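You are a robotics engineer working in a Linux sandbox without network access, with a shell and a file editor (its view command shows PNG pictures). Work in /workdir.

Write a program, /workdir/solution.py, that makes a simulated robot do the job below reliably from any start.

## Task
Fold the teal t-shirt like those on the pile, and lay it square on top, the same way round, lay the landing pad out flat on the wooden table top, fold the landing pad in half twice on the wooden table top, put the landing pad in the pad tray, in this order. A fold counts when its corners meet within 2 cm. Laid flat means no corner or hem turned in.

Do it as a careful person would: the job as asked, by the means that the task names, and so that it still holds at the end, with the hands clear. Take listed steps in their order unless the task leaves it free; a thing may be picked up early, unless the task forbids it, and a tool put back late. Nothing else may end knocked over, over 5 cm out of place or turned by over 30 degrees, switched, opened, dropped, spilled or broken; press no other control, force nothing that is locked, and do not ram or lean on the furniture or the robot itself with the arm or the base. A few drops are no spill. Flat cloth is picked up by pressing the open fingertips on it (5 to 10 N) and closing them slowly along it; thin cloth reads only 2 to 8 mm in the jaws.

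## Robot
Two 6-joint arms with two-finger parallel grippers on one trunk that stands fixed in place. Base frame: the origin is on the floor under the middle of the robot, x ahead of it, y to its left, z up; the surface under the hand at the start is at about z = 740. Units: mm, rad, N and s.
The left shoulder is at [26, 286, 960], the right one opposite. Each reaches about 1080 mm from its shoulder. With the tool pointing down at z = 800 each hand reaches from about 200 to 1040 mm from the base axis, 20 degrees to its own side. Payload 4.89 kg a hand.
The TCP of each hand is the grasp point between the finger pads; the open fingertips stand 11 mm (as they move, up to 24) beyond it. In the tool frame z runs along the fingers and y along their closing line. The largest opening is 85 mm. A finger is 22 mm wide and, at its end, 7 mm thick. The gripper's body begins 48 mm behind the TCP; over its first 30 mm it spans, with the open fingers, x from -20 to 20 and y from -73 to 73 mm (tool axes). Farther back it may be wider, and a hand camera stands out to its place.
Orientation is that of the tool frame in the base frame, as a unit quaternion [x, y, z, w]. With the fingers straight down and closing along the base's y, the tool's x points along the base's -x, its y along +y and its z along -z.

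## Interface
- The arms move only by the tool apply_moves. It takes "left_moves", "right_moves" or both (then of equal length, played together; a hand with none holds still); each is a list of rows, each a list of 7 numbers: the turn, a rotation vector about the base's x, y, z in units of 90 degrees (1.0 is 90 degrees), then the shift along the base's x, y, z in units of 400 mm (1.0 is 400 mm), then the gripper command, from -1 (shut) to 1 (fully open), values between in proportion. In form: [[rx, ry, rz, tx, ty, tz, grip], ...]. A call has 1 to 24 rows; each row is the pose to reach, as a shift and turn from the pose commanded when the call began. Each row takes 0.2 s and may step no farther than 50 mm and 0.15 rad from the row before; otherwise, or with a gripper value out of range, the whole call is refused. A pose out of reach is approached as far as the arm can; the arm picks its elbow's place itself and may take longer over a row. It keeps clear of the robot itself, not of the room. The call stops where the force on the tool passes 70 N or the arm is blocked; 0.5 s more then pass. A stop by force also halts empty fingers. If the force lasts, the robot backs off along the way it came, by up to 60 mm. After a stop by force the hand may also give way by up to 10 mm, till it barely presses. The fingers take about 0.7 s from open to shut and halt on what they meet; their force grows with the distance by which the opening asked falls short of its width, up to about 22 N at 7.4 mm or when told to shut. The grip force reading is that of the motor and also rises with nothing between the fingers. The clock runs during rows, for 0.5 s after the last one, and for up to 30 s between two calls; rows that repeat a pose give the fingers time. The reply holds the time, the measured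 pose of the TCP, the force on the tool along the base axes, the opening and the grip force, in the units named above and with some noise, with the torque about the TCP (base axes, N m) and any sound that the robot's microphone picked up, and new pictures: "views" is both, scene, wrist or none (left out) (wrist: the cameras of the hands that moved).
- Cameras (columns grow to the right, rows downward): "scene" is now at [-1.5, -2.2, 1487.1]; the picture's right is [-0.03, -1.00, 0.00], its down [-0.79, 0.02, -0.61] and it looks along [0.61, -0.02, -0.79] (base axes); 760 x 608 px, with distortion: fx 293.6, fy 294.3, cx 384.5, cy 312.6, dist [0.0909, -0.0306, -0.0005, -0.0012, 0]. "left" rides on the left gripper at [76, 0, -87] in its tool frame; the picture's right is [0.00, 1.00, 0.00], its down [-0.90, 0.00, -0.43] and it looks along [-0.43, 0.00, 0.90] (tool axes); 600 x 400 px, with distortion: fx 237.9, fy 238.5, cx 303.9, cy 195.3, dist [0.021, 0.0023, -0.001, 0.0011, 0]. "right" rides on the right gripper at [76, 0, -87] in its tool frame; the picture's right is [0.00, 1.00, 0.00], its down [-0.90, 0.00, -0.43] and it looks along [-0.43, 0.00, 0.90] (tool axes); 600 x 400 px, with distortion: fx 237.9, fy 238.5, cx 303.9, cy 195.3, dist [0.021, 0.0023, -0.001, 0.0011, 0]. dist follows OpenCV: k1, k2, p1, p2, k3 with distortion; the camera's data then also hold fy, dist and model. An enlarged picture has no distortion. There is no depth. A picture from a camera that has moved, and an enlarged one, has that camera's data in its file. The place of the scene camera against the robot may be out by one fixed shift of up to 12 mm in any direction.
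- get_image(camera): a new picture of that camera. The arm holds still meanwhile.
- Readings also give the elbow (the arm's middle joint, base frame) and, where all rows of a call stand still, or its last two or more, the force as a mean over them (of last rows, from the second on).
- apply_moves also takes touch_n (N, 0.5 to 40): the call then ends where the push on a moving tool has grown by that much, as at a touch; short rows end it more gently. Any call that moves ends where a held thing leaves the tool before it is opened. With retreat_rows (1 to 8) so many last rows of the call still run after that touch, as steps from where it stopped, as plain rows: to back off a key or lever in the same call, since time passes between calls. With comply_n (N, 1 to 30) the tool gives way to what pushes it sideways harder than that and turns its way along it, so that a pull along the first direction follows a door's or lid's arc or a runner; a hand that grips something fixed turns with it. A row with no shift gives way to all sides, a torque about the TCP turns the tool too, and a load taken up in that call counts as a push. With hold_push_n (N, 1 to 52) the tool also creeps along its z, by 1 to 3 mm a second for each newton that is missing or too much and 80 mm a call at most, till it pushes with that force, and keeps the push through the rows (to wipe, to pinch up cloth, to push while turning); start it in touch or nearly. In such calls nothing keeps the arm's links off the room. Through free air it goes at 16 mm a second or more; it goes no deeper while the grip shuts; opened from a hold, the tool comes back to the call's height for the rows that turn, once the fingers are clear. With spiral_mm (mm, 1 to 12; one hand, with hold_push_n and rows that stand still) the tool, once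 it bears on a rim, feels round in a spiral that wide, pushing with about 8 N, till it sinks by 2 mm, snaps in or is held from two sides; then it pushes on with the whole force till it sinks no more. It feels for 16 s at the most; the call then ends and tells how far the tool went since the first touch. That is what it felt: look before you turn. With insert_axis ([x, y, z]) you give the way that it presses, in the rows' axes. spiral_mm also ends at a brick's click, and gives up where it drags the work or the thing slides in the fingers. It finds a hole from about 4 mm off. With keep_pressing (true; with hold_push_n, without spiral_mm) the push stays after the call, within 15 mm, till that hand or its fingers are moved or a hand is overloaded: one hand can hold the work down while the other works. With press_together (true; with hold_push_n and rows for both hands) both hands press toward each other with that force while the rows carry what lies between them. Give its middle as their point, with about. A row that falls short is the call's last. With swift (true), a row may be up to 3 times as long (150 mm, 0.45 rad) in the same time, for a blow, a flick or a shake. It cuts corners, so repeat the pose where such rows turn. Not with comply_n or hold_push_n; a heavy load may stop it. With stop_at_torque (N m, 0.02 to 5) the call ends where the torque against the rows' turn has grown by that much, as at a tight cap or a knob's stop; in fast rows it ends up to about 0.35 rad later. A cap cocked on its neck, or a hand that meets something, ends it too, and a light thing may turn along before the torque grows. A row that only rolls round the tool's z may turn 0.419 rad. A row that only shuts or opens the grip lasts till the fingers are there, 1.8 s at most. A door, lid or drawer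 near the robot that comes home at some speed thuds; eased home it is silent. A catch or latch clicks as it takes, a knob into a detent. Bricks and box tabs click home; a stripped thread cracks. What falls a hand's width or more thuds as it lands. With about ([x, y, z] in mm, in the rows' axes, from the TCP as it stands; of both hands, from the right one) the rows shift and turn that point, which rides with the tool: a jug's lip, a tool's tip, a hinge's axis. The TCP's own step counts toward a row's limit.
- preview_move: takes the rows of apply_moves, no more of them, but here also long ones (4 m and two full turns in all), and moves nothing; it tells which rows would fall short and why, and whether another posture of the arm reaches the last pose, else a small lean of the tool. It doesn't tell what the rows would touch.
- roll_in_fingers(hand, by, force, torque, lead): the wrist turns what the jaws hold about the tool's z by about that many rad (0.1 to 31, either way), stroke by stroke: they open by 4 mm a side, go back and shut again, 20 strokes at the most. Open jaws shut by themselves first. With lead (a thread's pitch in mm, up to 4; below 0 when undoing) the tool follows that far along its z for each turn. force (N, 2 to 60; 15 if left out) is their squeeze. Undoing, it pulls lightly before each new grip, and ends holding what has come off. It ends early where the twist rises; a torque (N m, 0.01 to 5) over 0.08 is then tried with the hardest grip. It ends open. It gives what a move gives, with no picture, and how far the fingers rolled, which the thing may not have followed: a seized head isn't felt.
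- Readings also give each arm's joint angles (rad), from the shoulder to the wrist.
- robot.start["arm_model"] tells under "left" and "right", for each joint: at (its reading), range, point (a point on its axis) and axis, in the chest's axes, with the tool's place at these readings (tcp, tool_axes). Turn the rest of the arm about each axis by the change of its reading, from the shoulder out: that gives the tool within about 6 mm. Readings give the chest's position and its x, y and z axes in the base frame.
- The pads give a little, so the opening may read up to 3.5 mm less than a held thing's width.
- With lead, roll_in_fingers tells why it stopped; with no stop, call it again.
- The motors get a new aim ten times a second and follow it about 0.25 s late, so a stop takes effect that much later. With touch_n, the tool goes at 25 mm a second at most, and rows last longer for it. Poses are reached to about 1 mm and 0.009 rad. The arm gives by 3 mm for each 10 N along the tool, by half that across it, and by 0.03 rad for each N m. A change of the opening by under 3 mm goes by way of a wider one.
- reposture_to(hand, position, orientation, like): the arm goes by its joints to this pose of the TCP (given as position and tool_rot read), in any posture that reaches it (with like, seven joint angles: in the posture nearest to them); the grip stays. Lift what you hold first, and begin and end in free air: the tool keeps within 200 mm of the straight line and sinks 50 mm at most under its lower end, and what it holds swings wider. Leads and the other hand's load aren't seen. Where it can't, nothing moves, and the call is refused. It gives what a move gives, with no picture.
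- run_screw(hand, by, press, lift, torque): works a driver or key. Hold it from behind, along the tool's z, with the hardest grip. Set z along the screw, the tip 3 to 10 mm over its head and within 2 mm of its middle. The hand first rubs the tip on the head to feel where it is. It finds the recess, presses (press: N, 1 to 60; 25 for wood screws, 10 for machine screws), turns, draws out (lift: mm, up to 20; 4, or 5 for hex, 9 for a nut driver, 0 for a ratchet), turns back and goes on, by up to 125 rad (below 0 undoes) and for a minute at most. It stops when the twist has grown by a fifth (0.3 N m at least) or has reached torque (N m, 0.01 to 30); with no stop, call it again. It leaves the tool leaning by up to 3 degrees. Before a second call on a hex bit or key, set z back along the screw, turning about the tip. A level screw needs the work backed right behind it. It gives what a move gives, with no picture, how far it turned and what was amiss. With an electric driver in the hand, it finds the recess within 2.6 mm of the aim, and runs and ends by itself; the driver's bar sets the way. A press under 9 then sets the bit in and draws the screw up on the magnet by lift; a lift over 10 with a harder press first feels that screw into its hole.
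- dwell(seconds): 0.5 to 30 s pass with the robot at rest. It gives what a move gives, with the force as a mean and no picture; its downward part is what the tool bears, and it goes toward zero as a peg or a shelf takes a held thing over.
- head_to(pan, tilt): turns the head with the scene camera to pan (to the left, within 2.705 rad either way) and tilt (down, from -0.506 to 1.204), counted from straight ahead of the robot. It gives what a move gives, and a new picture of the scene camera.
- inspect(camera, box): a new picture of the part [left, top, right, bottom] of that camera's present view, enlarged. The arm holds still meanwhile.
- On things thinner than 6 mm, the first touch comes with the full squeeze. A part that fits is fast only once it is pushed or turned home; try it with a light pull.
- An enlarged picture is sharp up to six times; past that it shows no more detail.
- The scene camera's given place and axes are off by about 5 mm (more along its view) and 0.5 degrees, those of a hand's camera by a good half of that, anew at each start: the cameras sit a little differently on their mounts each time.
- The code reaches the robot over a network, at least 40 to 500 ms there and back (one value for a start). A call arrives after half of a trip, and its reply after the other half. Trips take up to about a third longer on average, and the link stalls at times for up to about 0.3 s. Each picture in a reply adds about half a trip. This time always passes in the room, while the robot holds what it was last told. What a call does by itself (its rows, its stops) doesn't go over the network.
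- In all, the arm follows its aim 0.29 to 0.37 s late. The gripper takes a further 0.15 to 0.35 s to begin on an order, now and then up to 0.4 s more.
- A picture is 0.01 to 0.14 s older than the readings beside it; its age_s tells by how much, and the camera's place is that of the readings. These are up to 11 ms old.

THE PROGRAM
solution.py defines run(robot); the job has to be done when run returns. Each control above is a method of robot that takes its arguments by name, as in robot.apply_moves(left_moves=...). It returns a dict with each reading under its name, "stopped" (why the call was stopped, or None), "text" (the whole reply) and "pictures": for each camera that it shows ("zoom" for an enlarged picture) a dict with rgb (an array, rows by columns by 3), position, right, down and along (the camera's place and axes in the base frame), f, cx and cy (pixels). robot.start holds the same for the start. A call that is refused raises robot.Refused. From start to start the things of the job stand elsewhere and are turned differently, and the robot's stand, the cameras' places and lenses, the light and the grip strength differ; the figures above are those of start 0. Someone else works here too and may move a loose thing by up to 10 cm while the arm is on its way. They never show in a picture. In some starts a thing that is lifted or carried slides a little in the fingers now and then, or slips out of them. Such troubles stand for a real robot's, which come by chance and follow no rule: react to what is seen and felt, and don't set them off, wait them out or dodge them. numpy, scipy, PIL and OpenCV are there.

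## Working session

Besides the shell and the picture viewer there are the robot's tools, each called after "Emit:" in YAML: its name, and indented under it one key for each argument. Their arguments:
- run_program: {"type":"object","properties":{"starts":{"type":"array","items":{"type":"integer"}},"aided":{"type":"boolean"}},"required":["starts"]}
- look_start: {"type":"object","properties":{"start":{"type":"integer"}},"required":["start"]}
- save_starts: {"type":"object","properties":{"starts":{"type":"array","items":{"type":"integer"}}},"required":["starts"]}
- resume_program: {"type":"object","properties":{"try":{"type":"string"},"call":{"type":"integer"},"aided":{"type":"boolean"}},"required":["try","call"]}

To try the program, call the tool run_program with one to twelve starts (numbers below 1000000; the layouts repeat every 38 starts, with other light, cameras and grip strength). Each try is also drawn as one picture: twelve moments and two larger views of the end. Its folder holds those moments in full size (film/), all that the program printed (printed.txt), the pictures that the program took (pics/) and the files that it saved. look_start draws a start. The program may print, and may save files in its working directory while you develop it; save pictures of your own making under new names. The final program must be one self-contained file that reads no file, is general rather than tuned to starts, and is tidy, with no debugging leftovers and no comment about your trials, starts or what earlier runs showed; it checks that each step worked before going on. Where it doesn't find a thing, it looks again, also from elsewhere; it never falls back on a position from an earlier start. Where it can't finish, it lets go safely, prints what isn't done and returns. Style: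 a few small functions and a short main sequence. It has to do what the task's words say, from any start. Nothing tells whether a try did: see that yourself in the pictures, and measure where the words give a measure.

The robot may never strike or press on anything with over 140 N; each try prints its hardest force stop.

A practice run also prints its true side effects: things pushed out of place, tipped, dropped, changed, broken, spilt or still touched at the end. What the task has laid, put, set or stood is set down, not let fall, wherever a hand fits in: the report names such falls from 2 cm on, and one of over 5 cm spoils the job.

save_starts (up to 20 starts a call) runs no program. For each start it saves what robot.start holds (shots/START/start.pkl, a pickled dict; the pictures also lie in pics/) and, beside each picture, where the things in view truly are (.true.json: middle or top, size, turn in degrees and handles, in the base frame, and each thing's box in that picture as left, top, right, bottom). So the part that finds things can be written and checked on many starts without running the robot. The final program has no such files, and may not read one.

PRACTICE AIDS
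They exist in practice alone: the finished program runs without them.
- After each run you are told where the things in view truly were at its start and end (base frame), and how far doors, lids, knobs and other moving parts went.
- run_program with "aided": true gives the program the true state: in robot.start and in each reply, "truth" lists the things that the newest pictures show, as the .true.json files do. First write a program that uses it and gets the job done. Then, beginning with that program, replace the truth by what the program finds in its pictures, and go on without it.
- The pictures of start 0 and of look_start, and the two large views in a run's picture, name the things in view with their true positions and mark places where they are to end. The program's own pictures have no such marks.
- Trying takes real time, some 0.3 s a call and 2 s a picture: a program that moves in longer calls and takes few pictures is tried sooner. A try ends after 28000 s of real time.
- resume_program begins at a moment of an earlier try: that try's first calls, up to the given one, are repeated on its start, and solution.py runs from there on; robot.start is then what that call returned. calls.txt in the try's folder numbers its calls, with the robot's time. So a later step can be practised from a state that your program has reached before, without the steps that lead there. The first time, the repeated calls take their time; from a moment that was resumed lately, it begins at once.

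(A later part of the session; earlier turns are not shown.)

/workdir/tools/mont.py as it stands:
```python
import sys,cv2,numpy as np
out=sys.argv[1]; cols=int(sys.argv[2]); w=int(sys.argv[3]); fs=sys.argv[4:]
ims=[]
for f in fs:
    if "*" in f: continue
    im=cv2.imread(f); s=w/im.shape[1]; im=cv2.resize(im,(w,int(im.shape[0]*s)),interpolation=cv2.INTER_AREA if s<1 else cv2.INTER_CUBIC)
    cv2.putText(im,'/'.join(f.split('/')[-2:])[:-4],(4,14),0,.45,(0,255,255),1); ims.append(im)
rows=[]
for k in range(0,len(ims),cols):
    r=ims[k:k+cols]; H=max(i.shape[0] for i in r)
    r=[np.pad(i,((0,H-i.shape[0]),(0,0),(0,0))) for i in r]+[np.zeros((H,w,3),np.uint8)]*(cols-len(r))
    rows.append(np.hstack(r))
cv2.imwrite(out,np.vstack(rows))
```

```bash
cd /workdir && cat src/50_flat.py src/60_fold.py src/70_job.py
```

```text
# ---------------------------------------------------------------- laying the landing pad out

def corners(outline):
    """The outline's pointed corners: their tips, their inward directions and how far they are from square."""
    before, after = (np.roll(outline, k, 0) - outline for k in (10, -10))
    sense = np.sign(cv2.contourArea(np.float32(outline), True))
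    angles = np.angle((before @ [1, 1j]) / (after @ [1, 1j])) * sense % (2 * np.pi)
    tips = np.flatnonzero((angles == ndimage.minimum_filter1d(angles, 21, mode="wrap")) & (angles < 2.4))
    return [(outline[i], unit(heading(before[i] + after[i])), abs(angles[i] - QUARTER)) for i in tips]


def farthest(outline, angle):
    return outline[np.argmax(outline @ unit(angle))]


def four_tips(outline, angle):
    """The corners of a square that lies at this angle, anticlockwise from the one ahead and to the left."""
    return np.array([farthest(outline, angle + (k + 0.5) * QUARTER) for k in range(4)])


def white_print(bench, outline):
    """The places on the pad that show its print."""
    places = outline.mean(0) + np.mgrid[-300:301:6, -300:301:6].reshape(2, -1).T
    return np.reshape([p for p in places[bench.eye.view.shows(["grey"], places, 4)] if depth(outline, p) > 3], (-1, 2))


def own_corners(bench, outline):
    """The outline's corners, each with a doubt that it is one of the pad's own, which are square and far from the print."""
    white = white_print(bench, outline)
    return [(tip, inward, 40 * odd + BARE_CORNER - np.linalg.norm(white - tip, axis=1).min(initial=BARE_CORNER))
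            for tip, inward, odd in corners(outline) if depth(hull(outline), tip) < 5]


def in_the_clear(bench, place):
    return depth(bench.table, place) > 25 and abs(depth(bench.seen["tray"], place)) > 50


def open_space(bench):
    return bench.room("pad", Frame((560, -30), 0, (PAD_SIDE + 20, PAD_SIDE + 20)), lambda frame: [])


def draw_in(bench, outline):
    """Slides the pad by its leading part toward the open table, holding the tray down if the two touch."""
    way = heading(open_space(bench).centre - outline.mean(0))
    place = farthest(outline, way)
    place = place + 50 * unit(heading(outline.mean(0) - place))
    tray, holding = bench.seen["tray"], {}
    if max(depth(tray, p) for p in outline) > -25:
        holding = {"left": pose(tray.mean(0) + 70 * unit(heading(outline.mean(0) - tray.mean(0))), TRAY_FLOOR + 2)}
    hand = "left" if place[1] > 0 and not holding else "right"
    bench.wipe("pad", {**holding, hand: pose(place, 3)}, {**holding, hand: pose(place + 130 * unit(way), 3)}, 10)


def draw_out(bench, outline):
    """Opens a gathered pad by sliding its near corners apart, and then the ends of a diagonal."""
    line, half = between(*(farthest(outline, a) - 20 * unit(a) for a in (1.5 * QUARTER, 2.5 * QUARTER)))

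    def apart(frame):
        return [abreast(frame, PAD_SIDE / 2 - 12, 0, 3, turns=ACROSS)]
    goal = bench.room("pad", Frame(line.at(10, -120), line.angle, (40, PAD_SIDE)), apart)
    bench.wipe("pad", abreast(line, half, 0, 3, turns=ACROSS), *apart(goal), 5)
    outline = bench.find("pad", 2)
    near, far = (farthest(outline, a) - inset * unit(a) for a, inset in ((1.5 * QUARTER, 20), (-0.27 * QUARTER, 38)))
    bench.wipe("pad", *({"left": pose(near, 3), "right": pose(p, 5)} for p in (far, near + 470 * unit(heading(far - near)))), 5)


def corner_grips(bench, outline):
    """Places to pinch at the two corners that most likely end one edge."""
    choices, rumpled = [], area(outline) < 0.88 * PAD_SIDE ** 2
    for left, right in itertools.permutations(own_corners(bench, outline), 2):
        edge, half = between(left[0], right[0])
        grips = [left[0] + 22 * left[1] - 17 * edge.axes[1], right[0] + 22 * right[1] + 17 * edge.axes[1]]
        line, apart = between(*grips)
        body = edge.local(outline)[:, 0]
        if (90 < half < 210 and abs(edge.angle) < (1.9 if rumpled and body.mean() < 0 else 0.85)
                and all(feasible(abreast(line, apart - w, 0, 0, turns=ACROSS, opening=48)) for w in (0, 20))):
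            pleats = sum(np.linalg.norm(p - q) < 70 for p in grips for q in bench.pinched)
            cramped = sum(not in_the_clear(bench, p) for p in grips)
            awkward = 50 * cramped + 10 * (pleats + abs(edge.angle) + 2 * (body.mean() > 0))
            choices.append((left[2] + right[2] + awkward + min(body.max(), -body.min()) - half, grips))
    return min(choices, key=lambda choice: choice[0])[1] if choices else []


def draw_corners(bench, angle, ahead):
    """Slides the pad on by the tips of its leading corners, which pulls out what pleats are left behind them."""
    outline = bench.find("pad", 2)
    diagonals = [angle + SIDE[h] * (2 - ahead) * QUARTER / 2 for h in HANDS]
    edge, half = between(*(farthest(outline, a) - 17 * unit(a) for a in diagonals))
    steps = abreast(edge, half, 0, 3, turns=ACROSS), abreast(edge, min(half + 15, PAD_SIDE / 2 - 12), 30 * ahead, 3, turns=ACROSS)
    if half > 0.36 * PAD_SIDE and all(map(feasible, steps)):
        bench.wipe("pad", *steps, 4)


def hang_out(bench):
    """Lifts the pad by two corners and lays it down face up."""
    outline = bench.find("pad", 2)
    grips = corner_grips(bench, outline)
    if not (grips and all(in_the_clear(bench, p) for p in grips)):
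        draw_in(bench, outline)
        raise Failed("the pad's corners were not free")
    line, half = between(*grips)
    face_up = len(white_print(bench, outline)) > 80
    ahead = 1 if (line.local(outline.mean(0))[0] < 0) == face_up else -1
    bench.take("pad", *grips, turns=ACROSS, slack=0.7 * PAD_SIDE - half)
    wish = Frame((560, -30), 1.3 * round(line.angle / QUARTER) * (ahead > 0), (PAD_SIDE + 20, PAD_SIDE + 20))
    laid = bench.lay("pad", wish, np.multiply(SPREAD, (ahead, 1, 1)),
                     lambda frame: [abreast(frame, PAD_SIDE / 2, 215 * ahead, 3, turns=ACROSS),
                                    abreast(Frame(frame.at(40 * ahead), -QUARTER), PAD_SIDE / 2 - 17, 0, 0)])
    bench.smooth_out(ahead)
    return laid.angle, ahead


def spread_out(bench):
    outline = bench.find("pad", 2)
    if area(outline) < 0.45 * PAD_SIDE ** 2:
        draw_out(bench, outline)
    draw_corners(bench, *attempt(4, hang_out, bench))


def lacking(outline):
    """By how much an outline falls short of the pad's full square, along its edges or from corner to corner."""
    flat = Frame.fitted(outline, 0)
    rim = Frame(flat.centre, flat.angle, (PAD_SIDE, PAD_SIDE)).rim()
    tips = four_tips(outline, flat.angle)
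    sides = np.linalg.norm(tips - np.roll(tips, 1, 0), axis=1)
    return max(PAD_SIDE - sides.min(), PAD_SIDE - area(outline) / PAD_SIDE, *(-depth(outline, p) for p in rim))


def lay_flat(bench):
    """Spreads the pad out till it fills its square."""
    bench.find("tray", TRAY_RIM - 10)
    for allowed in (12, 13, 14, 16, 18, 20):
        attempt(2, spread_out, bench)
        if lacking(bench.find("pad", 2)) < allowed:
            return
    raise Failed("the pad does not lie flat")


def shake_out(bench):
    """Lifts the pad by the top layer of one of its own corners, far from the print, till all folds fall open."""
    outline = bench.find("pad", 4)
    grips = [(doubt + inset, {"left": pose(tip + inset * inward, 7, wrap(heading(inward), np.pi), opening=46)})
             for tip, inward, doubt in own_corners(bench, outline) for inset in (45, 65)
             if in_the_clear(bench, tip + inset * inward)]
    require(grips, "the pad's corners are not free")
    grip = min(grips, key=lambda choice: choice[0])[1]
    bench.approach("pad", grip)
    bench.pinch(grip)
    space = open_space(bench)
    bench.arms.go({"left": moved(grip["left"], 250 * UP, 0)}, {"left": pose(space.at(-120, 170), 580, -0.8)}, pace=30)
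    bench.arms.go({"left": pose(space.at(-130, 150), 470, -0.8)}, {"left": pose(space.at(160, -160), 20, -0.8)}, pace=22)
    bench.unpinch(46, 3)


# ---------------------------------------------------------------- folding the landing pad

ROLL_END, ROLL_OUT, FOLD_SHIFT, TOW_V = 3.2, 12, 0, 55


def swing(frame, half, turn):
    """The left hand on its way round the middle of the first fold."""
    height = np.interp(turn, (0, 0.35, 2.6, np.pi), (11, 45, 45, 24))
    lean = np.interp(turn, (0, 0.5), (0.6, -0.5))
    spoke = Frame(frame.at(75 + 15 * np.sin(turn)), frame.angle - QUARTER + turn)
    radius = np.sqrt(half ** 2 - height ** 2) - 4 * np.sin(turn)
    return {"left": pose(spoke.at(-radius), height, spoke.angle, lean * spoke.axes[1]), "right": parked("right")}


def fold_once(bench):
    """Lifts the pad by the middles of its far and near edge and lays it down doubled; the left hand keeps hold."""
    outline = bench.find("pad", 2)
    flat = Frame.fitted(outline, -QUARTER)
    left, right = flat.edges(outline, 0)
    middles = flat.local(four_tips(outline, flat.angle))[:, 0].reshape(2, 2).mean(1) + FOLD_SHIFT
    bench.take("pad", flat.at(middles[0], left - 17), flat.at(middles[1], right + 17))
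    laid = bench.lay("pad", Frame((560, -30), -0.7, (PAD_SIDE / 2, PAD_SIDE)), DOUBLED,
                     lambda frame: [swing(frame, 175, turn) for turn in (1, 2, 3)])
    require(bench.arms.holding(HANDS), "the cloth slipped out")
    bench.arms.let_go(26, ["right"])
    bench.arms.go({"right": moved(bench.arms.at("right"), 100 * UP)}, {"right": parked("right")})
    return laid


def fold_again(bench, laid):
    """Leads the held end of the fold round to the other end, which rolls one half over onto the other."""
    half = laid.local(bench.arms.at("left")[:2])[1]
    bench.arms.go(*(swing(laid, half, turn) for turn in np.linspace(0, ROLL_END, 19)[1:]),
                  swing(laid, half + ROLL_OUT, ROLL_END), pace=20)
    bench.arms.let_go(26)
    pack = Frame.fitted(bench.find("pad", 10), laid.angle + QUARTER)
    require(np.abs(pack.size - PAD_SIDE / 2).max() < 28, "the folds came out askew")
    return pack


def fold_pad(bench):
    attempt(3, lay_flat, bench)
    return fold_again(bench, attempt(3, fold_once, bench)).angle


def put_in_tray(bench, angle):
    """Scoops the second fold up beside the closed corner and draws the pad over the tray's rim."""
    outline = bench.find("pad", 10)
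    pack = Frame.fitted(outline, angle)
    tray = Frame.fitted(bench.find("tray", TRAY_RIM - 15), 0.7)
    hold = Frame(pack.at(pack.turned(-1).edges(outline, TOW_V)[0] - 34, -TOW_V), pack.angle)
    grip = {"left": pose(hold.at(26), 8, hold.angle - QUARTER, opening=56)}
    bench.approach("pad", grip)
    bench.pinch(grip, hold.centre)
    bench.tow("left", hold, Frame(tray.at(82, 10 - TOW_V), tray.angle - 0.1), "tray", INTO_TRAY)
    require((np.abs(tray.local(bench.find("pad", 14))) < tray.size / 2 + 5).all(), "the pad is not inside the tray")
    return tray


def corner_spread(bench, angle):
    """How far apart the corners are that lie at this angle from the pad's middle, as the hand's camera sees them."""
    stack = Frame(farthest(bench.find("pad", TRAY_FLOOR + 3), angle), angle)
    bench.arms.go(*({"left": pose(stack.at(-35), height, wrap(angle - np.pi), opening=60)} for height in (140, 80)))
    view = bench.eye.from_hand("left", (200, 70, 410, 228))
    bench.arms.park()
    layers, whole = view.layers(TRAY_FLOOR + 5), view.outlines(COLOURS["pad"], TRAY_FLOOR + 2, 500)
    require(layers and whole, "the pad's corners are not where they were")
    tips = [tip for tip, inward, _ in corners(evenly(whole[0], 0.6)) if inward @ unit(angle) < -0.6 and stack.local(tip)[0] > -30]
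    tips.append(farthest(layers[0], angle))
    return max(np.linalg.norm(a - b) for a in tips for b in tips)


# ---------------------------------------------------------------- the job

def attempt(tries, step, bench, *known, undo=None):
    """Repeats a step till it works; after a failure the hands set down what they hold, and undo what was begun."""
    for go in range(1, tries + 1):
        try:
            if undo and go > 1:
                attempt(3, undo, bench)
            return step(bench, *known)
        except (Failed, bench.arms.robot.Refused) as why:
            print(f"{step.__name__}: {why}")
            bench.arms.put_down()
            require(go < tries, why)


def run(robot):
    bench = Bench(robot)
    to_do = ["fold the t-shirt", "lay it on the pile", "lay out and fold the landing pad", "put it in the tray"]
    try:
        pile = attempt(2, survey, bench)
        strip = attempt(3, fold_sides, bench, pile)
        shirt = attempt(3, fold_across, bench, strip, pile)
        to_do.pop(0)
        attempt(3, stack, bench, shirt)
        to_do.pop(0)
        angle = attempt(3, fold_pad, bench, undo=shake_out)
        to_do.pop(0)
        tray = attempt(3, put_in_tray, bench, angle)
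        to_do = ["bring the pad's corners together in the tray"]
        require(attempt(2, corner_spread, bench, tray.angle + 1.5 * QUARTER) < MEET, "the pad's corners have come apart")
        print("The job is done.")
    except (Failed, robot.Refused) as why:
        print(f"Gave up, as {why}. Not done: {'; '.join(to_do)}.")
```

```bash
cd /workdir && cat dev/x.py; echo ------; cat dev/real.py; echo ------; cat dev/spy.py; echo -----; cat tools/build.sh tools/pb.sh tools/rb.sh tools/brief.sh tools/last.sh tools/steps.sh; ls; ls runs | tail -15
```

```text
def st(bench, tag):
    o = bench.find("pad", 2); c = true_corners(bench); bench.arms.robot.keep(tag)
    print("STEP m", tag, "lack %.0f" % lacking(o), I(np.linalg.norm(c - np.roll(c, 1, 0), axis=1)), bench.arms.robot.truth["landing pad"]["top_z"] - 740)
    return o

def resumed(bench):
    bench.find("tray", 25)
    o = st(bench, "start")
    f = Frame.fitted(o, 0)
    bench.wipe("pad", {"right": pose(f.at(0, -140), 3)}, {"right": pose(f.at(0, -270), 3)}, 6)
    o = st(bench, "wiped")
------

def quick_survey(bench):
    s = bench.arms.robot; s.bench = bench
    bench.eye.error = np.array(ERRS[K])
    bench.arms.park(); bench.eye.turn(0)
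    bench.table = hull(np.vstack(bench.eye.look().outlines(["wood"], 0)))
    bench.seen["pile"] = Frame(np.add(s.truth["wooden table top"]["top"][:2], (-160, -405)), 0, (229, 189)).rim()

def run(robot):
    bench = Bench(Spy(robot))
    try:
        quick_survey(bench); dump(bench); trial(bench)
    except Exception as e:
        print("Gave up", traceback.format_exc()[-600:] if not isinstance(e, (Failed, TimeoutError)) else e)

def trial(bench):
    pad = attempt(1, fold_pad, bench, iter([True]))
    tray = attempt(2, put_in_tray, bench, pad)
    corner_spread(bench, tray.angle + 2.5 * QUARTER)

def m(bench, f, tag, pic=False):
    view = bench.eye.look(Frame(f.at(80, 80), f.angle, (260, 260)).rim(), 10)
    if pic: bench.arms.robot.keep(tag)
    c = true_corners(bench); l = f.local(c[:, :2]); top = bench.arms.robot.truth["landing pad"]["top_z"] - 740
    print("STEP m", tag, I(l[[2, 3, 0]] - l[1]), "%.0f" % spread(c), "z%d" % top)
    return view, l
------


import pickle, time, sys, os, re, traceback
T0 = time.time(); BUDGET = 9999
STD = ("time_s", "left_", "right_", "chest", "head", "left joints", "right joints", "stops so far")
np.set_printoptions(suppress=True, precision=2, linewidth=200)
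I = lambda v: str(np.round(v).astype(int).tolist()).replace(" ", "")
_m = re.search(r"start(\d+)", os.getcwd()); K = int(_m.group(1)) if _m else 0


class Spy:
    def __init__(s, robot):
        s.r = robot; s.start = robot.start; s.Refused = robot.Refused; s.truth = {}; s.n = 0; s.calls = 0; s.last = robot.start; s.zoom = None
        sys.stdout = open("log.txt", "w", buffering=1)
        s.note(robot.start)

    def note(s, r):
        t = r.get("truth") or []
        for o in t if isinstance(t, list) else t.get("things", []):
            if o["name"].startswith("folded") and o["centre"][2] < 760: continue
            s.truth.setdefault(o["name"], {}).update(o)
            old = s.truth.get("_" + o["name"])
            if "corners" in o and (old is None or np.abs(np.array(old) - o["own_corners"]).max() > 2):
                s.truth["_" + o["name"]] = o["own_corners"]
                print("    TRUE", o["name"][:4], str([o["own_corners"], o.get("neck"), o["top_z"], o["lies_open"]]).replace(".0,", ",").replace(".0]", "]").replace(" ", ""))

    def __getattr__(s, name):
        def call(**kw):
            if s.last["time_s"] - s.start["time_s"] > BUDGET: raise TimeoutError("budget")
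            r = getattr(s.r, name)(**kw)
            s.calls += 1
            if name == "apply_moves":
                s.last = r
                for l in r["text"].split("\n"):
                    if not l.startswith(STD): print("   ! call", s.calls, l[:200])
                s.say("   hold" if "hold_push_n" in kw else "      ")
            s.zoom = r.get("pictures", {}).get("zoom", s.zoom)
            s.note(r)
            return r
        return call

    def say(s, tag=""):
        L = s.last
        print(tag, "#%d t=%.0f w=%.0f" % (s.calls, L["time_s"], time.time() - T0), *["%s %s F%s o%.1f g%.0f" % (h[0], I(L[h + "_position"]), I(L[h + "_wrist_force"]), L[h + "_opening"], L[h + "_grip_force"]) for h in HANDS])

    def keep(s, name):
        s.n += 1
        name = "%02d_%s" % (s.n, name)
        pickle.dump({**s.zoom, "truth": s.truth, "error": s.bench.eye.error}, open(name + ".pkl", "wb"))
        cv2.imwrite(name + ".png", s.zoom["rgb"][:, :, ::-1])


FITS = []
_fitted = Frame.fitted.__func__
def _fit(cls, outline, near):
    FITS.append(_fitted(cls, outline, near)); return FITS[-1]
Frame.fitted = classmethod(_fit)


def spread(c3):
    d = np.linalg.norm(c3[:, None] - c3, axis=2)
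    return d.max() if d.max() < 250 else np.sort(d)[:, 1].max()


def watched(step):
    def inner(bench, *a, **k):
        s = bench.arms.robot; s.bench = bench; name = step.__name__; verdict = "ok"; out = None
        print("BEGIN", name, "#%d" % s.calls)
        try:
            out = step(bench, *a, **k)
            return out
        except Exception as e:
            verdict = "FAIL " + str(e); raise
        finally:
            if name in ("draw_out", "shake_out", "hang_out") and verdict == "ok": Frame.fitted(bench.find("pad", 2), 0)
            if name == "fold_once" and verdict == "ok": bench.eye.look(out.rim()); FITS.append(out.turned(1))
            s.keep(name)
            f = FITS[-1] if FITS else Frame((0, 0), 0); t = ""
            shirt = name in SHIRT_STEPS
            o = s.truth.get("teal t-shirt" if shirt else "landing pad")
            if name == "fold_again" and out: f = out
            if name == "even_corners": f = a[0]
            if name == "corner_spread" and out is not None: t = "apart %.0f " % out
            if o and name != "survey":
                c3 = np.array(o["own_corners"]); c = f.local(c3[:, :2])
                if shirt: t = "corners %s neck %s" % (I(c), I(f.local(o["neck"][:2])))
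                elif name in ("lay_flat", "draw_out", "hang_out", "shake_out"): t = "sides " + I(np.linalg.norm(c - np.roll(c, 1, 0), axis=1)) + " diag " + I(np.linalg.norm(c[:2] - c[2:], axis=1)) + " turn %.1f" % heading((c3[3] - c3[0])[:2])
                elif name == "fold_once": t = "pairs %s %s max %.0f" % (I((c[0] - c[1]) * (1, -1)), I((c[2] - c[3]) * (1, -1)), spread(c3))
                elif name == "corner_stack": t += "true %s z %s max %.0f" % (I(c[[1, 2, 3, 0]]), I(c3[[1, 2, 3, 0], 2] - 740), spread(c3))
                elif name == "take_doubled": t = "centres top %.1f bottom %.1f" % (c[:2, 0].mean(), c[2:, 0].mean())
                else: t += "up %s max %.0f" % (I((c[[0, 3, 2]] - c[1]) * (1, -1)), spread(c3))
                t += " top %d open %.2f" % (o["top_z"] - 740, o["lies_open"])
            if o and name in ("survey", "stack"): t += " pile " + I(f.local(s.truth["folded teal t-shirt"]["centre"][:2]))
            print("STEP", name, "t=%.0f" % s.last["time_s"], I(f.centre), "%.2f" % f.angle, "size", I(f.size), t, verdict)
    inner.__name__ = step.__name__
    return inner


SHIRT_STEPS = ("survey", "fold_sides", "fold_across", "stack")
for _n in SHIRT_STEPS + ("hang_out", "draw_out", "shake_out", "lay_flat", "fold_once", "fold_again", "corner_spread", "put_in_tray"): globals()[_n] = watched(globals()[_n])
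_run = run
def run(robot):
    try: _run(Spy(robot))
    except Exception: print("Gave up", traceback.format_exc()[-400:].replace("\n", "|"))
-----
#!/bin/sh
cd /workdir && cat src/*.py "$@" > solution.py && python3 -m py_compile solution.py && wc -l solution.py
#!/bin/sh
cd /workdir && tools/build.sh dev/spy.py dev/padonly.py dev/errs.py dev/real.py "$@"; date
#!/bin/sh
cd /workdir && tools/build.sh dev/spy.py dev/padonly.py dev/errs.py dev/res.py "$@"; date
#!/bin/sh
cd /workdir; for d in runs/$1_*; do printf "%s: " ${d#*start}; grep -E "^(STEP |VAR|Gave|   ! .*limit)" $d/log.txt | sed -E "s/^STEP //; s/ t=[0-9]+ \[[-0-9,]*\] [-0-9.]* size \[[0-9,]*\]//; s/ ok$//; s/^   !.*/FORCE/; s/^(hang_out|draw_out|shake_out|lay_flat).* open ([0-9.]+)/\1 \2/; s/^hang_out/H/; s/^draw_out/D/; s/^shake_out/SHAKE/; s/^lay_flat/flat/; s/^fold_once pairs/f1/; s/^fold_again up/f2/; s/^even_corners up/ev/; s/^put_in_tray up/TRAY/; s/^corner_spread (apart [0-9]+).*/\1/; s/ top ([0-9]+) open [0-9.]+/ z\1/; s/\],\[/ /g; s/\[\[/(/; s/\]\]/)/; s/ max / /; s/FAIL (the |a )?(.{1,14}).*/!\2/" | tr '\n' ';'; echo; done; date
#!/bin/sh
cd /workdir && date; d=$(ls -d runs/* | tail -1); echo $d; rm -f $d/*take_doubled.png; grep -E "STEP|Gave|   !|Error" $d/log.txt | cut -c1-200; python3 tools/mont.py my/m.png 4 400 $d/[0-9]*.png
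#!/bin/sh
# steps.sh RUN [pattern]
cd /workdir; for d in runs/$1_*; do echo "== ${d#*start} L$(( ${d#*start} % 38 ))"; grep -E "^(STEP (${2:-.})|VAR|Gave|   !|[A-Za-z]*Error)" $d/log.txt | sed -E 's/^STEP //; s/t=[0-9]+ \[[-0-9,]*\] [-0-9.]* //; s/size \[0,0\] //; s/ ok$//; s/; the commanded.*//; s/ \(the readings.*//; /^(corner_stack|take_d)/s/ top [0-9]+ open [0-9.]+//; s/^corner_stack/ cs/' | cut -c1-170; done
__pycache__
dev
my
old
pics
runs
shots
solution.py
src
start0
tools
077_start92
077_start98
078_start76
078_start78
078_start79
078_start80
078_start83
078_start84
078_start85
078_start86
078_start88
078_start89
078_start92
078_start98
079_start76
```

```bash
cd /workdir && cat dev/quick.py; echo -----; cat dev/res.py; echo ----; cat dev/dbg.py; echo ----; cat dev/padonly.py; ls runs/079_start76 runs/078_start76 | head -60
```

```text
def quick_survey(bench):
    s = bench.arms.robot; s.bench = bench
    bench.eye.error = np.array(ERRS[K])
    bench.arms.park(); bench.eye.turn(0)
    bench.table = hull(np.vstack(bench.eye.look().outlines(["wood"], 0)))
    bench.seen["pile"] = Frame(np.add(s.truth["wooden table top"]["top"][:2], (-160, -405)), 0, (229, 189)).rim()

def run(robot):
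    bench = Bench(Spy(robot))
    try:
        quick_survey(bench); dump(bench); trial(bench)
    except Exception as e:
        print("Gave up", traceback.format_exc()[-600:] if not isinstance(e, Failed) else e)

class V:
    hand, d, high, rad, lean, end, out, yaw, drift = "left", 1, 60, 0, -0.5, 180, 0, 0, 0
    hang, ends, us, insets, pace, low, mid = (0, 0), (-0.6, -0.6), (-5, 1), (17, 17), 20, 24, 15
    def __init__(s, **k): s.__dict__.update(k)

def vswing(P, frame, half, deg, out=None, up=0, lean=None):
    s, turn = SIDE[P.hand], np.radians(deg)
    height = np.interp(turn, (0, 0.35 * max(1, P.high / 60), np.pi - 0.54 * max(1, P.high / 75), np.pi), (11, P.high, P.high, P.low)) + up
    L = np.interp(turn, (0, 0.5), (0.6, P.lean)) if lean is None else lean
    spoke = Frame(frame.at(-P.d * (75 + P.mid * np.sin(turn))), frame.angle + s * (QUARTER - P.d * turn))
    r = np.sqrt(half ** 2 - height ** 2) + P.rad * np.sin(turn) + (P.out * min(1, turn / 2.5) if out is None else out)
    other = HANDS[P.hand == "left"]
    return {P.hand: pose(spoke.at(r), height, spoke.angle - (P.d < 0) * s * np.pi + P.yaw * s * P.d * min(1, turn / 2), L * P.d * s * spoke.axes[1]), other: parked(other)}

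def axes_of(P, laid): return np.array([SIDE[P.hand] * laid.axes[1], -P.d * laid.axes[0]])

def meas(bench, P, laid, tag, pic=False):
    bench.eye.look(laid.rim(), 20)
    if pic: bench.arms.robot.keep(tag)
    c = true_corners(bench)[P.order]
    l = (c[:, :2] - c[0, :2]) @ axes_of(P, laid).T
    z = c[:, 2].max() - 740
    print("STEP m", tag, I(l[1:]), "%.0f" % spread(c), "z%d" % z if z > 6 else "")

_abreast = abreast
def vfold(bench, P):
    global abreast
    def leaned(frame, half, u, height, lean=0.0, v=0.0, turns=ALONG, opening=0.0):
        part = lean / -0.6
        return {h: _abreast(frame, half, P.d * u, height, P.hang[i] + part * (P.d * P.ends[i] - P.hang[i]), v, turns, opening)[h] for i, h in enumerate(HANDS)}
    outline = bench.find("pad", 2)
    flat = Frame.fitted(outline, 0)
    left, right = flat.edges(outline, 0)
    s = SIDE[P.hand]
    c = flat.local(true_corners(bench)[:, :2])
    P.order = [int(np.argmax(c @ (a * P.d, b * s))) for a, b in ((-1, -1), (1, -1), (1, 1), (-1, 1))]
    bench.take("pad", flat.at(P.us[0], left - P.insets[0]), flat.at(P.us[1], right + P.insets[1]), turns=(s * QUARTER,) * 2 if P.d > 0 else ALONG)
    abreast = leaned
    way = np.add(DOUBLED, np.outer((1, 1, 0.5, 0), (0, 0, 0, -P.drift)))
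    wish = Frame((560, 0), -0.5 * s, (190, 380)) if P.d > 0 else Frame((490, 80 * s), 0, (190, 380))
    try: laid = bench.lay("pad", wish, way, lambda f: [vswing(P, f, 175, deg) for deg in (57, 115, 172)])
    finally: abreast = _abreast
    other = HANDS[P.hand == "left"]
    bench.arms.let_go(26, [other])
    bench.arms.go({other: moved(bench.arms.at(other), 100 * UP)}, {other: parked(other)})
    bench.eye.look(laid.rim()); bench.arms.robot.keep("once")
    c = true_corners(bench)[P.order, :2] @ axes_of(P, laid).T
    print("STEP m pairs", I(c[1] - c[0]), I(c[2] - c[3]), "#%d" % bench.arms.robot.calls)
    return laid, abs(laid.local(bench.arms.at(P.hand)[:2])[1])

def vroll(bench, P, laid, half, a=0, b=None, **k):
    b = P.end if b is None else b
    bench.arms.go(*(vswing(P, laid, half, deg, **k) for deg in np.linspace(a, b, int(abs(b - a) / 10.01) + 2)[1:]), pace=P.pace)

def tread(bench, P, laid, u, v, z, du, dv=0):
    arms, h = bench.arms, P.hand
    ax = axes_of(P, laid); tip = true_corners(bench)[P.order[0], :2]
    at = lambda f, z: {h: pose(tip + (u + f * du, v + f * dv) @ ax, z, laid.angle)}
    arms.go(at(0, 70)); arms.go(at(0, z), pace=12); meas(bench, P, laid, "down")
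    for f in (0.5, 1): arms.go(at(f, z), pace=5); meas(bench, P, laid, "+")
    arms.go(at(1, 70), pace=12); meas(bench, P, laid, "off")

def trial(bench):
    print("VAR", P.__dict__)
    attempt(3, lay_flat, bench)
    laid, half = vfold(bench, P)
    vroll(bench, P, laid, half); meas(bench, P, laid, "roll", True)
    go = lambda **k: bench.arms.go(vswing(P, laid, half, P.end, **k), pace=15)
    for a in getattr(P, "then", "").split():
        if a[:2] == "an": P.end = int(a[2:])
        if a[:2] == "ou": P.out = int(a[2:])
        go(); meas(bench, P, laid, a)
    bench.arms.let_go(26)
    for t in getattr(P, "T", []): tread(bench, P, laid, *t)
    pack = Frame.fitted(bench.find("pad", 10), laid.angle + SIDE[P.hand] * QUARTER); bench.arms.robot.keep("end")
    if P.hand == "left": put_in_tray(bench, pack)

def tread(bench, P, laid, u, v, z, du, dv=0, tag="tread"):
    arms, h = bench.arms, P.hand
    ax = axes_of(P, laid); tip = true_corners(bench)[P.order[0], :2]
    at = lambda f, z: {h: pose(tip + (u + f * du, v + f * dv) @ ax, z, laid.angle)}
    arms.go(at(0, 110), at(0, 50)); arms.go(at(0, z), at(0, z), at(0.5, z), at(1, z), at(1, z), at(1, z), at(1, 60), pace=12); meas(bench, P, laid, tag)

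def vtow(bench, P, pack):
    outline = bench.seen["pad"]
    tray = Frame.fitted(bench.find("tray", TRAY_RIM - 10), heading(bench.seen["tray"].mean(0) - pack.at(-200)))
    IN, WIDE, TV, LEAN = P.G[:4]
    fold = pack.turned(-1).edges(outline, -TV)[0]
    grip = {"left": pose(pack.at(fold - IN + WIDE / 2, TV), 8, pack.angle - QUARTER, LEAN * pack.axes[0], WIDE)}
    bench.approach("pad", grip)
    bench.pinch(grip, None if "sym" in P.G else pack.centre)
    meas(bench, P, pack.turned(-1), "turn%.1f o%.1f" % (tray.angle - pack.angle, bench.arms.opening("left")))
    conf = bench.eye.confirm
    bench.eye.confirm = lambda *a: meas(bench, P, Frame(bench.arms.at("left")[:2] - 80 * tray.axes[0], tray.angle - QUARTER, (200, 200)), "o%.1f" % bench.arms.opening("left"), True)
    bench.tow("left", pack, Frame(tray.at(0, 0), tray.angle), "tray", [(-150, TRAY_RIM + 20), (-41, TRAY_RIM), (14, 12)] if "low" in P.G else INTO_TRAY)
    bench.eye.confirm = conf
    bench.arms.go({"left": moved(bench.arms.at("left"), (0, 150, 150))})
    meas(bench, P, tray.turned(-1), "TRAY", True)
    return tray.turned(-1)

def trial(bench):
    print("VAR", P.G)
    attempt(3, lay_flat, bench)
    laid, half = vfold(bench, P)
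    vroll(bench, P, laid, half); meas(bench, P, laid, "roll")
    bench.arms.let_go(26)
    tread(bench, P, laid, *P.T)
    pack = Frame.fitted(bench.find("pad", 10), laid.angle + SIDE[P.hand] * QUARTER); bench.arms.robot.keep("table")
    laid = vtow(bench, P, pack)
    for t in P.TT: tread(bench, P, laid, *t, tag=str(t))
    bench.find("pad", 10); bench.arms.robot.keep("end")

def vtow(bench, P, pack):
    outline = bench.seen["pad"]; arms = bench.arms
    tray = Frame.fitted(bench.find("tray", 20), 0.45)
    IN, WIDE, TV, DIAG, HIGH = P.G[:5]
    fold = pack.turned(-1).edges(outline, -TV)[0]
    grip = {"left": pose(pack.at(fold - IN + WIDE / 2, TV), 8, pack.angle - QUARTER, opening=WIDE)}
    bench.approach("pad", grip)
    bench.pinch(grip, pack.at(0, TV))
    meas(bench, P, pack.turned(-1), "turn%.1f o%.1f" % (tray.angle - pack.angle, arms.opening("left")))
    def at(back, z): return {"left": pose(tray.at(118 - IN - back, TV - 10 - DIAG * back), z, tray.angle + 0.1 - QUARTER)}
    run_up = np.clip(-tray.local(pack.centre)[0] - 60, 200, 300)
    arms.go({"left": moved(arms.at("left"), 45 * UP)}, at(run_up, TRAY_RIM + 20 + HIGH), pace=18)
    meas(bench, P, Frame(arms.at("left")[:2] - 80 * tray.axes[0], tray.angle - QUARTER, (200, 200)), "o%.1f" % arms.opening("left"), True)
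    arms.go(at(165, TRAY_RIM + 20 + HIGH), at(65, TRAY_RIM + HIGH), at(0, 12), pace=16)
    arms.let_go(30)
    arms.go({"left": moved(arms.at("left"), (0, 0, 100))}, {"left": parked("left")})
    meas(bench, P, tray.turned(-1), "TRAY", True)
    return tray.turned(-1)

def trial(bench):
    print("VAR", P.G)
    attempt(3, lay_flat, bench)
    laid, half = vfold(bench, P)
    rest = farthest(bench.eye.look(laid.rim()).outlines(COLOURS["pad"], 3)[0], laid.angle - QUARTER / 2)
    vroll(bench, P, laid, half); meas(bench, P, laid, "roll")
    bench.arms.let_go(26)
    for n in range(3):
        outline = bench.find("pad", 10); pack = Frame.fitted(outline, laid.angle + QUARTER)
        over = pack.local(rest) - pack.local(farthest(bench.eye.view.outlines(COLOURS["pad"], 3)[0], laid.angle - QUARTER / 2))
        if over[0] < 4 or n == 2: break
        p = pose(pack.at(pack.turned(-1).edges(outline, 10)[0] - 30, -10), 11, laid.angle)
        q = moved(p, np.r_[(over[0] + 1, 3) @ pack.axes, 0])
        bench.arms.go(*({"left": moved(p, z * UP)} for z in (120, 40)))
        bench.arms.go(*({"left": x} for x in (p, p, (p + q) / 2, q, q, q, moved(q, 50 * UP))), pace=12)
        meas(bench, P, laid, "tr" + I(over) + I((p[:2] - true_corners(bench)[1, :2]) @ pack.axes.T))
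    bench.arms.robot.keep("table")
    laid = vtow(bench, P, pack)
    for t in P.TT: tread(bench, P, laid, *t, tag=str(t))
    bench.arms.robot.keep("end")
-----

def run(robot):
    robot.start.setdefault("pictures", {})
    for h in HANDS: robot.start["pictures"].setdefault(h, {"rgb": np.zeros((400, 600, 3))})
    bench = Bench(Spy(robot)); bench.arms.robot.bench = bench
    bench.eye.error = np.array(ERRS[K])
    try:
        bench.arms.park(); bench.eye.turn(0)
        bench.table = hull(np.vstack(bench.eye.look().outlines(["wood"], 0)))
        resumed(bench)
    except Exception as e:
        print("Gave up", traceback.format_exc()[-600:] if not isinstance(e, Failed) else e)
----

import pickle, time, sys, os, re
T0 = time.time()
STD = ("time_s", "left_", "right_", "chest", "head", "left joints", "right joints", "stops so far")
np.set_printoptions(suppress=True, precision=2, linewidth=200)


class Spy:
    """wraps the robot: logs calls and truth"""
    def __init__(s, robot):
        s.r = robot; s.start = robot.start; s.Refused = robot.Refused; s.truth = {}; s.n = 0; s.calls = 0; s.last = robot.start
        sys.stdout = open("log.txt", "w", buffering=1)
        m = re.search(r"start(\d+)", os.getcwd()); s.k = int(m.group(1)) if m else 0
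        s.cam = robot.start.get("pictures", {}).get("scene")
        s.note(robot.start)

    def note(s, r):
        t = r.get("truth") or []
        for o in t if isinstance(t, list) else t.get("things", []):
            if o["name"].startswith("folded") and o["centre"][2] < 760: continue
            s.truth.setdefault(o["name"], {}).update(o)
            old = s.truth.get("_" + o["name"])
            if "corners" in o and (old is None or np.abs(np.array(old) - o["own_corners"]).max() > 2):
                s.truth["_" + o["name"]] = o["own_corners"]
                print("    TRUE", o["name"][:4], str([o["own_corners"], o.get("neck"), o["top_z"], o["lies_open"]]).replace(".0,", ",").replace(".0]", "]").replace(" ", ""))

    def __getattr__(s, name):
        def call(**kw):
            r = getattr(s.r, name)(**kw)
            s.calls += 1
            if name == "apply_moves":
                s.last = r
                for l in r["text"].split("\n"):
                    if not l.startswith(STD): print("   ! call", s.calls, l[:200])
                if "hold_push_n" in kw: s.say("   hold")
            if "scene" in r.get("pictures", {}): s.cam = r["pictures"]["scene"]
            s.note(r)
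            return r
        return call

    def say(s, tag=""):
        L = s.last
        print(tag, "#%d t=%.0f w=%.0f" % (s.calls, L["time_s"], time.time() - T0), *["%s %s F%s o%.1f g%.0f" % (h[0], np.round(L[h + "_position"]).astype(int), np.round(L[h + "_wrist_force"]).astype(int), L[h + "_opening"], L[h + "_grip_force"]) for h in HANDS])

    def pic(s, cam, name=None, box=None):
        r = s.inspect(camera=cam, box=box) if box else s.get_image(camera=cam)
        p = r["pictures"]["zoom" if box else cam]
        s.n += 1
        name = "%02d_%s" % (s.n, name or cam)
        pickle.dump({**p, "truth": s.truth}, open(name + ".pkl", "wb"))
        cv2.imwrite(name + ".png", p["rgb"][:, :, ::-1])
        print("  pic", name)
        return p

    def zoom(s, name, at, w=260, z=0):
        c = s.cam or s.get_image(camera="scene")["pictures"]["scene"]
        d = np.r_[at[:2], 740 + z] - c["position"]
        u = c["cx"] + c["f"] * (d @ c["right"]) / (d @ c["along"]); v = c["cy"] + c["f"] * (d @ c["down"]) / (d @ c["along"])
        u = np.clip(u, w / 2, 760 - w / 2); v = np.clip(v, w * .4, 608 - w * .4)
        return s.pic("scene", name, [int(u - w / 2), int(v - w * .4), int(u + w / 2), int(v + w * .4)])

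----

def dump(bench):
    a = bench.arms
    o = bench.find("t-shirt", 3); c = o.mean(0); p = bench.seen["pile"].mean(0)
    a.go({"right": pose(c, 100, 0, opening=48)}, {"right": pose(c, 0, 0, opening=48)})
    now = a.at("right"); a.play([{"right": moved(now, opening=x)} for x in (48, 0, 0)], hold_push_n=7.5)
    a.go({"right": pose(c + (0, -100), 330)}, {"right": pose(p + (0, -200), 330)}, {"right": pose(p + (0, -200), 300, opening=60)}, pace=46)
    del bench.seen["t-shirt"]

def snap(bench, name, places, height=10):
    bench.eye.look(places, height); bench.arms.robot.keep(name)

def run(robot):
    bench = Bench(Spy(robot))
    try:
        survey(bench); dump(bench); trial(bench)
    except Exception as e:
        print("Gave up", traceback.format_exc()[-600:] if not isinstance(e, Failed) else e)

STARTS = [76, 78, 79, 80, 83, 84, 85, 86, 88, 89, 92, 98]
VAR = STARTS.index(K) if K in STARTS else 0

def hand_snap(bench, name, hands=HANDS, box=(100, 30, 500, 330)):
    for h in hands:
        bench.eye.robot.inspect(camera=h, box=list(box)); bench.arms.robot.keep(name + "_" + h)

def true_corners(bench):
    return np.array(bench.arms.robot.truth["landing pad"]["own_corners"])


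def trial(bench, first=True):
    pad = attempt(1, fold_pad, bench, iter([first]))
    tray = attempt(2, put_in_tray, bench, pad)
    attempt(2, even_corners, bench, tray.angle + 2.5 * QUARTER, TRAY_FLOOR)
    bench.find("pad", 10); bench.arms.robot.keep("end")

def note(bench, tag, f, pic=True):
    arms = bench.arms
    bench.eye.look(Frame(f.centre, f.angle, (380, 260)).rim(), 40)
    if pic: arms.robot.keep(tag)
    c = true_corners(bench)
    print("STEP", tag, I(f.local(c[:, :2])), I(c[:, 2] - 740), "d03", I(np.r_[f.local(c[0, :2]) - f.local(c[3, :2]), c[0, 2] - c[3, 2]]), "d12", I(np.r_[f.local(c[1, :2]) - f.local(c[2, :2]), c[1, 2] - c[2, 2]]), arms.opening("left"), arms.opening("right"), "T %.1f" % arms.tension(), "top", arms.robot.truth["landing pad"]["top_z"] - 740)

runs/078_start76:
01_hang_out.pkl
01_hang_out.png
02_hang_out.pkl
02_hang_out.png
03_hang_out.pkl
03_hang_out.png
04_hang_out.pkl
04_hang_out.png
05_hang_out.pkl
05_hang_out.png
06_hang_out.pkl
06_hang_out.png
07_lay_flat.pkl
07_lay_flat.png
calls.txt
film
film.png
log.txt
pics
printed.txt
solution.py

runs/079_start76:
01_start.pkl
01_start.png
02_wiped.pkl
02_wiped.png
calls.txt
film
film.png
log.txt
pics
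printed.txt
solution.py
```

```bash
cd /workdir && python3 tools/mont.py my/m.png 4 400 runs/078_start76/0[1-6]*.png runs/079_start76/0*.png; grep -E "STEP|TRUE" runs/078_start76/log.txt | cut -c1-220; cat runs/079_start76/log.txt | cut -c1-200
```

```text
    TRUE teal [[[375,-133,742],[375,-466,742],[721,-552,743],[721,-47,743]],[809,-300,742],748,1]
    TRUE land [[[302,285,731],[355,-93,741],[729,-44,744],[675,334,741]],None,748,1]
    TRUE teal [[[391,-136,742],[390,-464,743],[704,-539,743],[701,-65,742]],[809,-301,756],765,0.96]
    TRUE land [[[302,285,731],[355,-93,741],[730,-44,741],[675,334,741]],None,743,1]
    TRUE teal [[[481,-915,742],[454,-988,742],[544,-1005,741],[540,-906,741]],[567,-867,742],892,0.18]
    TRUE land [[[309,283,739],[375,-94,741],[723,3,741],[681,290,741]],None,760,0.94]
    TRUE land [[[316,285,741],[375,-93,741],[721,6,791],[683,275,777]],None,814,0.93]
    TRUE land [[[318,286,741],[376,-92,741],[723,0,795],[684,281,782]],None,819,0.94]
    TRUE land [[[317,286,741],[378,-92,741],[724,-6,795],[683,287,782]],None,819,0.93]
    TRUE land [[[317,286,741],[383,-91,741],[725,-9,796],[681,292,780]],None,817,0.94]
    TRUE land [[[416,159,881],[370,-145,832],[430,-171,1195],[419,136,1184]],None,1220,0.2]
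    TRUE land [[[373,160,886],[325,-177,828],[362,-208,1193],[362,100,1182]],None,1217,0.17]
    TRUE land [[[410,131,741],[314,-215,739],[670,-208,808],[666,94,795]],None,832,0.8]
    TRUE land [[[418,129,741],[373,-233,741],[739,-208,746],[732,104,741]],None,772,0.88]
    TRUE land [[[416,129,741],[375,-233,741],[740,-207,741],[729,106,741]],None,772,0.89]
    TRUE land [[[416,125,741],[393,-234,741],[765,-210,740],[747,140,741]],None,770,0.92]
    TRUE land [[[416,125,741],[392,-234,741],[768,-223,741],[747,140,741]],None,770,0.94]
STEP hang_out t=71 [579,-60] 0.03 size [378,354] sides [331,360,376,364] diag [495,516] turn 0.0 top 30 open 0.94 ok
    TRUE land [[[416,125,741],[392,-234,741],[767,-227,741],[747,140,741]],None,770,0.94]
    TRUE land [[[436,122,741],[417,-234,741],[795,-235,741],[777,148,741]],None,770,0.96]
    TRUE land [[[441,124,741],[417,-234,741],[796,-231,741],[777,147,743]],None,771,0.96]
    TRUE land [[[445,124,741],[424,-236,741],[794,-192,741],[780,106,741]],None,772,0.88]
    TRUE land [[[445,119,741],[434,-237,741],[794,-181,778],[780,99,785]],None,817,0.84]
    TRUE land [[[446,118,741],[435,-237,741],[793,-185,782],[782,104,785]],None,817,0.84]
    TRUE land [[[406,86,885],[354,-225,883],[438,-206,1186],[440,93,1187]],None,1218,0.22]
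    TRUE land [[[351,101,887],[308,-225,880],[357,-208,1186],[358,91,1187]],None,1218,0.19]
    TRUE land [[[396,100,741],[332,-226,741],[647,-202,811],[651,93,813]],None,845,0.76]
    TRUE land [[[396,100,741],[361,-234,741],[735,-213,741],[738,92,741]],None,771,0.88]
    TRUE land [[[396,100,741],[361,-234,741],[735,-215,741],[736,96,741]],None,768,0.88]
    TRUE land [[[397,98,741],[377,-229,741],[754,-247,741],[759,136,741]],None,765,0.95]
STEP hang_out t=130 [574,-61] -0.01 size [383,368] sides [363,328,377,379] diag [495,526] turn 0.1 top 25 open 0.95 ok
    TRUE land [[[417,75,741],[404,-230,741],[782,-248,741],[788,135,741]],None,762,0.97]
    TRUE land [[[417,75,741],[404,-230,741],[782,-245,741],[787,134,741]],None,762,0.97]
    TRUE land [[[418,75,741],[409,-232,741],[784,-207,741],[786,91,741]],None,765,0.89]
    TRUE land [[[428,72,741],[423,-235,741],[784,-199,781],[784,86,784]],None,817,0.86]
    TRUE land [[[431,71,741],[426,-235,741],[784,-202,784],[787,91,785]],None,818,0.85]
    TRUE land [[[387,100,885],[356,-226,883],[439,-204,1181],[438,92,1185]],None,1216,0.24]
    TRUE land [[[331,106,888],[315,-223,885],[358,-201,1186],[355,92,1187]],None,1220,0.19]
    TRUE land [[[371,92,741],[344,-224,741],[650,-202,812],[646,90,815]],None,846,0.73]
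    TRUE land [[[367,77,741],[362,-235,741],[735,-211,741],[733,91,741]],None,772,0.89]
    TRUE land [[[368,75,741],[362,-234,741],[734,-213,741],[732,96,741]],None,762,0.89]
    TRUE land [[[387,73,741],[377,-232,741],[753,-247,741],[754,136,741]],None,761,0.96]
STEP hang_out t=190 [572,-62] -0.00 size [383,366] sides [371,305,377,380] diag [486,525] turn 0.2 top 21 open 0.95 ok
    TRUE land [[[415,74,741],[405,-231,741],[783,-246,741],[783,138,741]],None,762,0.95]
    TRUE land [[[415,74,741],[405,-231,741],[782,-245,741],[783,135,743]],None,762,0.95]
    TRUE land [[[416,74,741],[410,-233,741],[783,-206,741],[782,92,741]],None,765,0.89]
    TRUE land [[[425,74,741],[422,-234,741],[781,-191,781],[783,87,783]],None,817,0.85]
    TRUE land [[[428,74,741],[425,-234,741],[783,-198,782],[784,92,784]],None,818,0.85]
    TRUE land [[[390,100,889],[352,-223,882],[438,-207,1183],[437,94,1188]],None,1219,0.25]
    TRUE land [[[335,107,892],[310,-222,880],[354,-209,1185],[355,92,1188]],None,1218,0.19]
    TRUE land [[[370,88,741],[343,-227,741],[649,-200,813],[652,92,814]],None,848,0.74]
    TRUE land [[[367,76,741],[364,-235,741],[736,-210,741],[733,92,741]],None,771,0.89]
    TRUE land [[[369,74,741],[364,-234,741],[736,-212,741],[733,96,741]],None,762,0.89]
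    TRUE land [[[387,70,741],[379,-236,741],[756,-249,741],[754,134,741]],None,761,0.97]
STEP hang_out t=250 [573,-65] 0.00 size [382,367] sides [371,306,377,380] diag [486,525] turn 0.2 top 20 open 0.97 ok
    TRUE land [[[415,71,741],[406,-234,741],[784,-249,741],[783,135,741]],None,761,0.97]
    TRUE land [[[415,71,741],[406,-234,741],[784,-246,741],[782,135,743]],None,761,0.97]
    TRUE land [[[416,72,741],[411,-235,741],[785,-204,741],[783,91,741]],None,765,0.89]
    TRUE land [[[426,72,741],[423,-237,741],[784,-196,781],[783,85,781]],None,816,0.85]
    TRUE land [[[429,72,741],[426,-236,741],[784,-201,782],[783,90,786]],None,819,0.85]
    TRUE land [[[370,103,891],[351,-227,885],[437,-200,1183],[435,93,1188]],None,1219,0.27]
    TRUE land [[[318,104,891],[312,-226,882],[356,-202,1183],[357,92,1187]],None,1218,0.18]
    TRUE land [[[364,90,741],[326,-227,741],[648,-202,810],[648,90,815]],None,847,0.77]
    TRUE land [[[365,74,741],[362,-236,741],[733,-207,741],[734,94,741]],None,771,0.89]
    TRUE land [[[368,73,741],[362,-235,741],[733,-212,741],[734,96,741]],None,764,0.89]
    TRUE land [[[386,70,741],[376,-235,741],[752,-248,741],[753,133,741]],None,760,0.96]
STEP hang_out t=310 [571,-65] -0.00 size [383,365] sides [371,305,377,380] diag [486,525] turn 0.2 top 20 open 0.97 ok
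    TRUE land [[[412,70,741],[404,-236,741],[781,-249,741],[780,135,741]],None,761,0.97]
STEP hang_out t=334 [598,-65] 0.01 size [383,368] sides [371,306,377,380] diag [486,526] turn 0.2 top 20 open 0.96 FAIL budget
STEP lay_flat t=334 [598,-65] 0.01 size [383,368] sides [371,306,377,380] diag [486,526] turn 0.2 top 20 open 0.96 FAIL budget
    TRUE teal [[[481,-915,742],[454,-988,742],[544,-1005,741],[540,-906,741]],[567,-867,742],892,0.18]
    TRUE land [[[417,75,741],[404,-230,741],[782,-246,741],[787,134,743]],None,762,0.97]
STEP m start lack 46 [375,305,378,380] 22.0
       #7 t=154 w=289 l [559,580,1065] F[1,-1,0] o0.1 g21 r [602,-201,832] F[0,0,0] o0.1 g22
       #9 t=156 w=293 l [559,580,1065] F[0,0,0] o0.1 g20 r [600,-202,767] F[1,0,0] o0.1 g22
   hold #10 t=160 w=303 l [559,580,1065] F[0,0,0] o0.1 g21 r [599,-330,765] F[0,3,7] o0.1 g21
    TRUE land [[[420,24,741],[403,-357,741],[781,-369,741],[784,8,745]],None,748,1]
       #11 t=161 w=306 l [559,580,1065] F[-1,0,0] o0.1 g21 r [598,-332,812] F[0,0,1] o0.1 g22
       #12 t=165 w=309 l [560,579,1063] F[0,1,0] o0.1 g21 r [561,-680,1063] F[0,0,0] o0.1 g22
STEP m wiped lack 15 [364,380,378,378] 8.0
```

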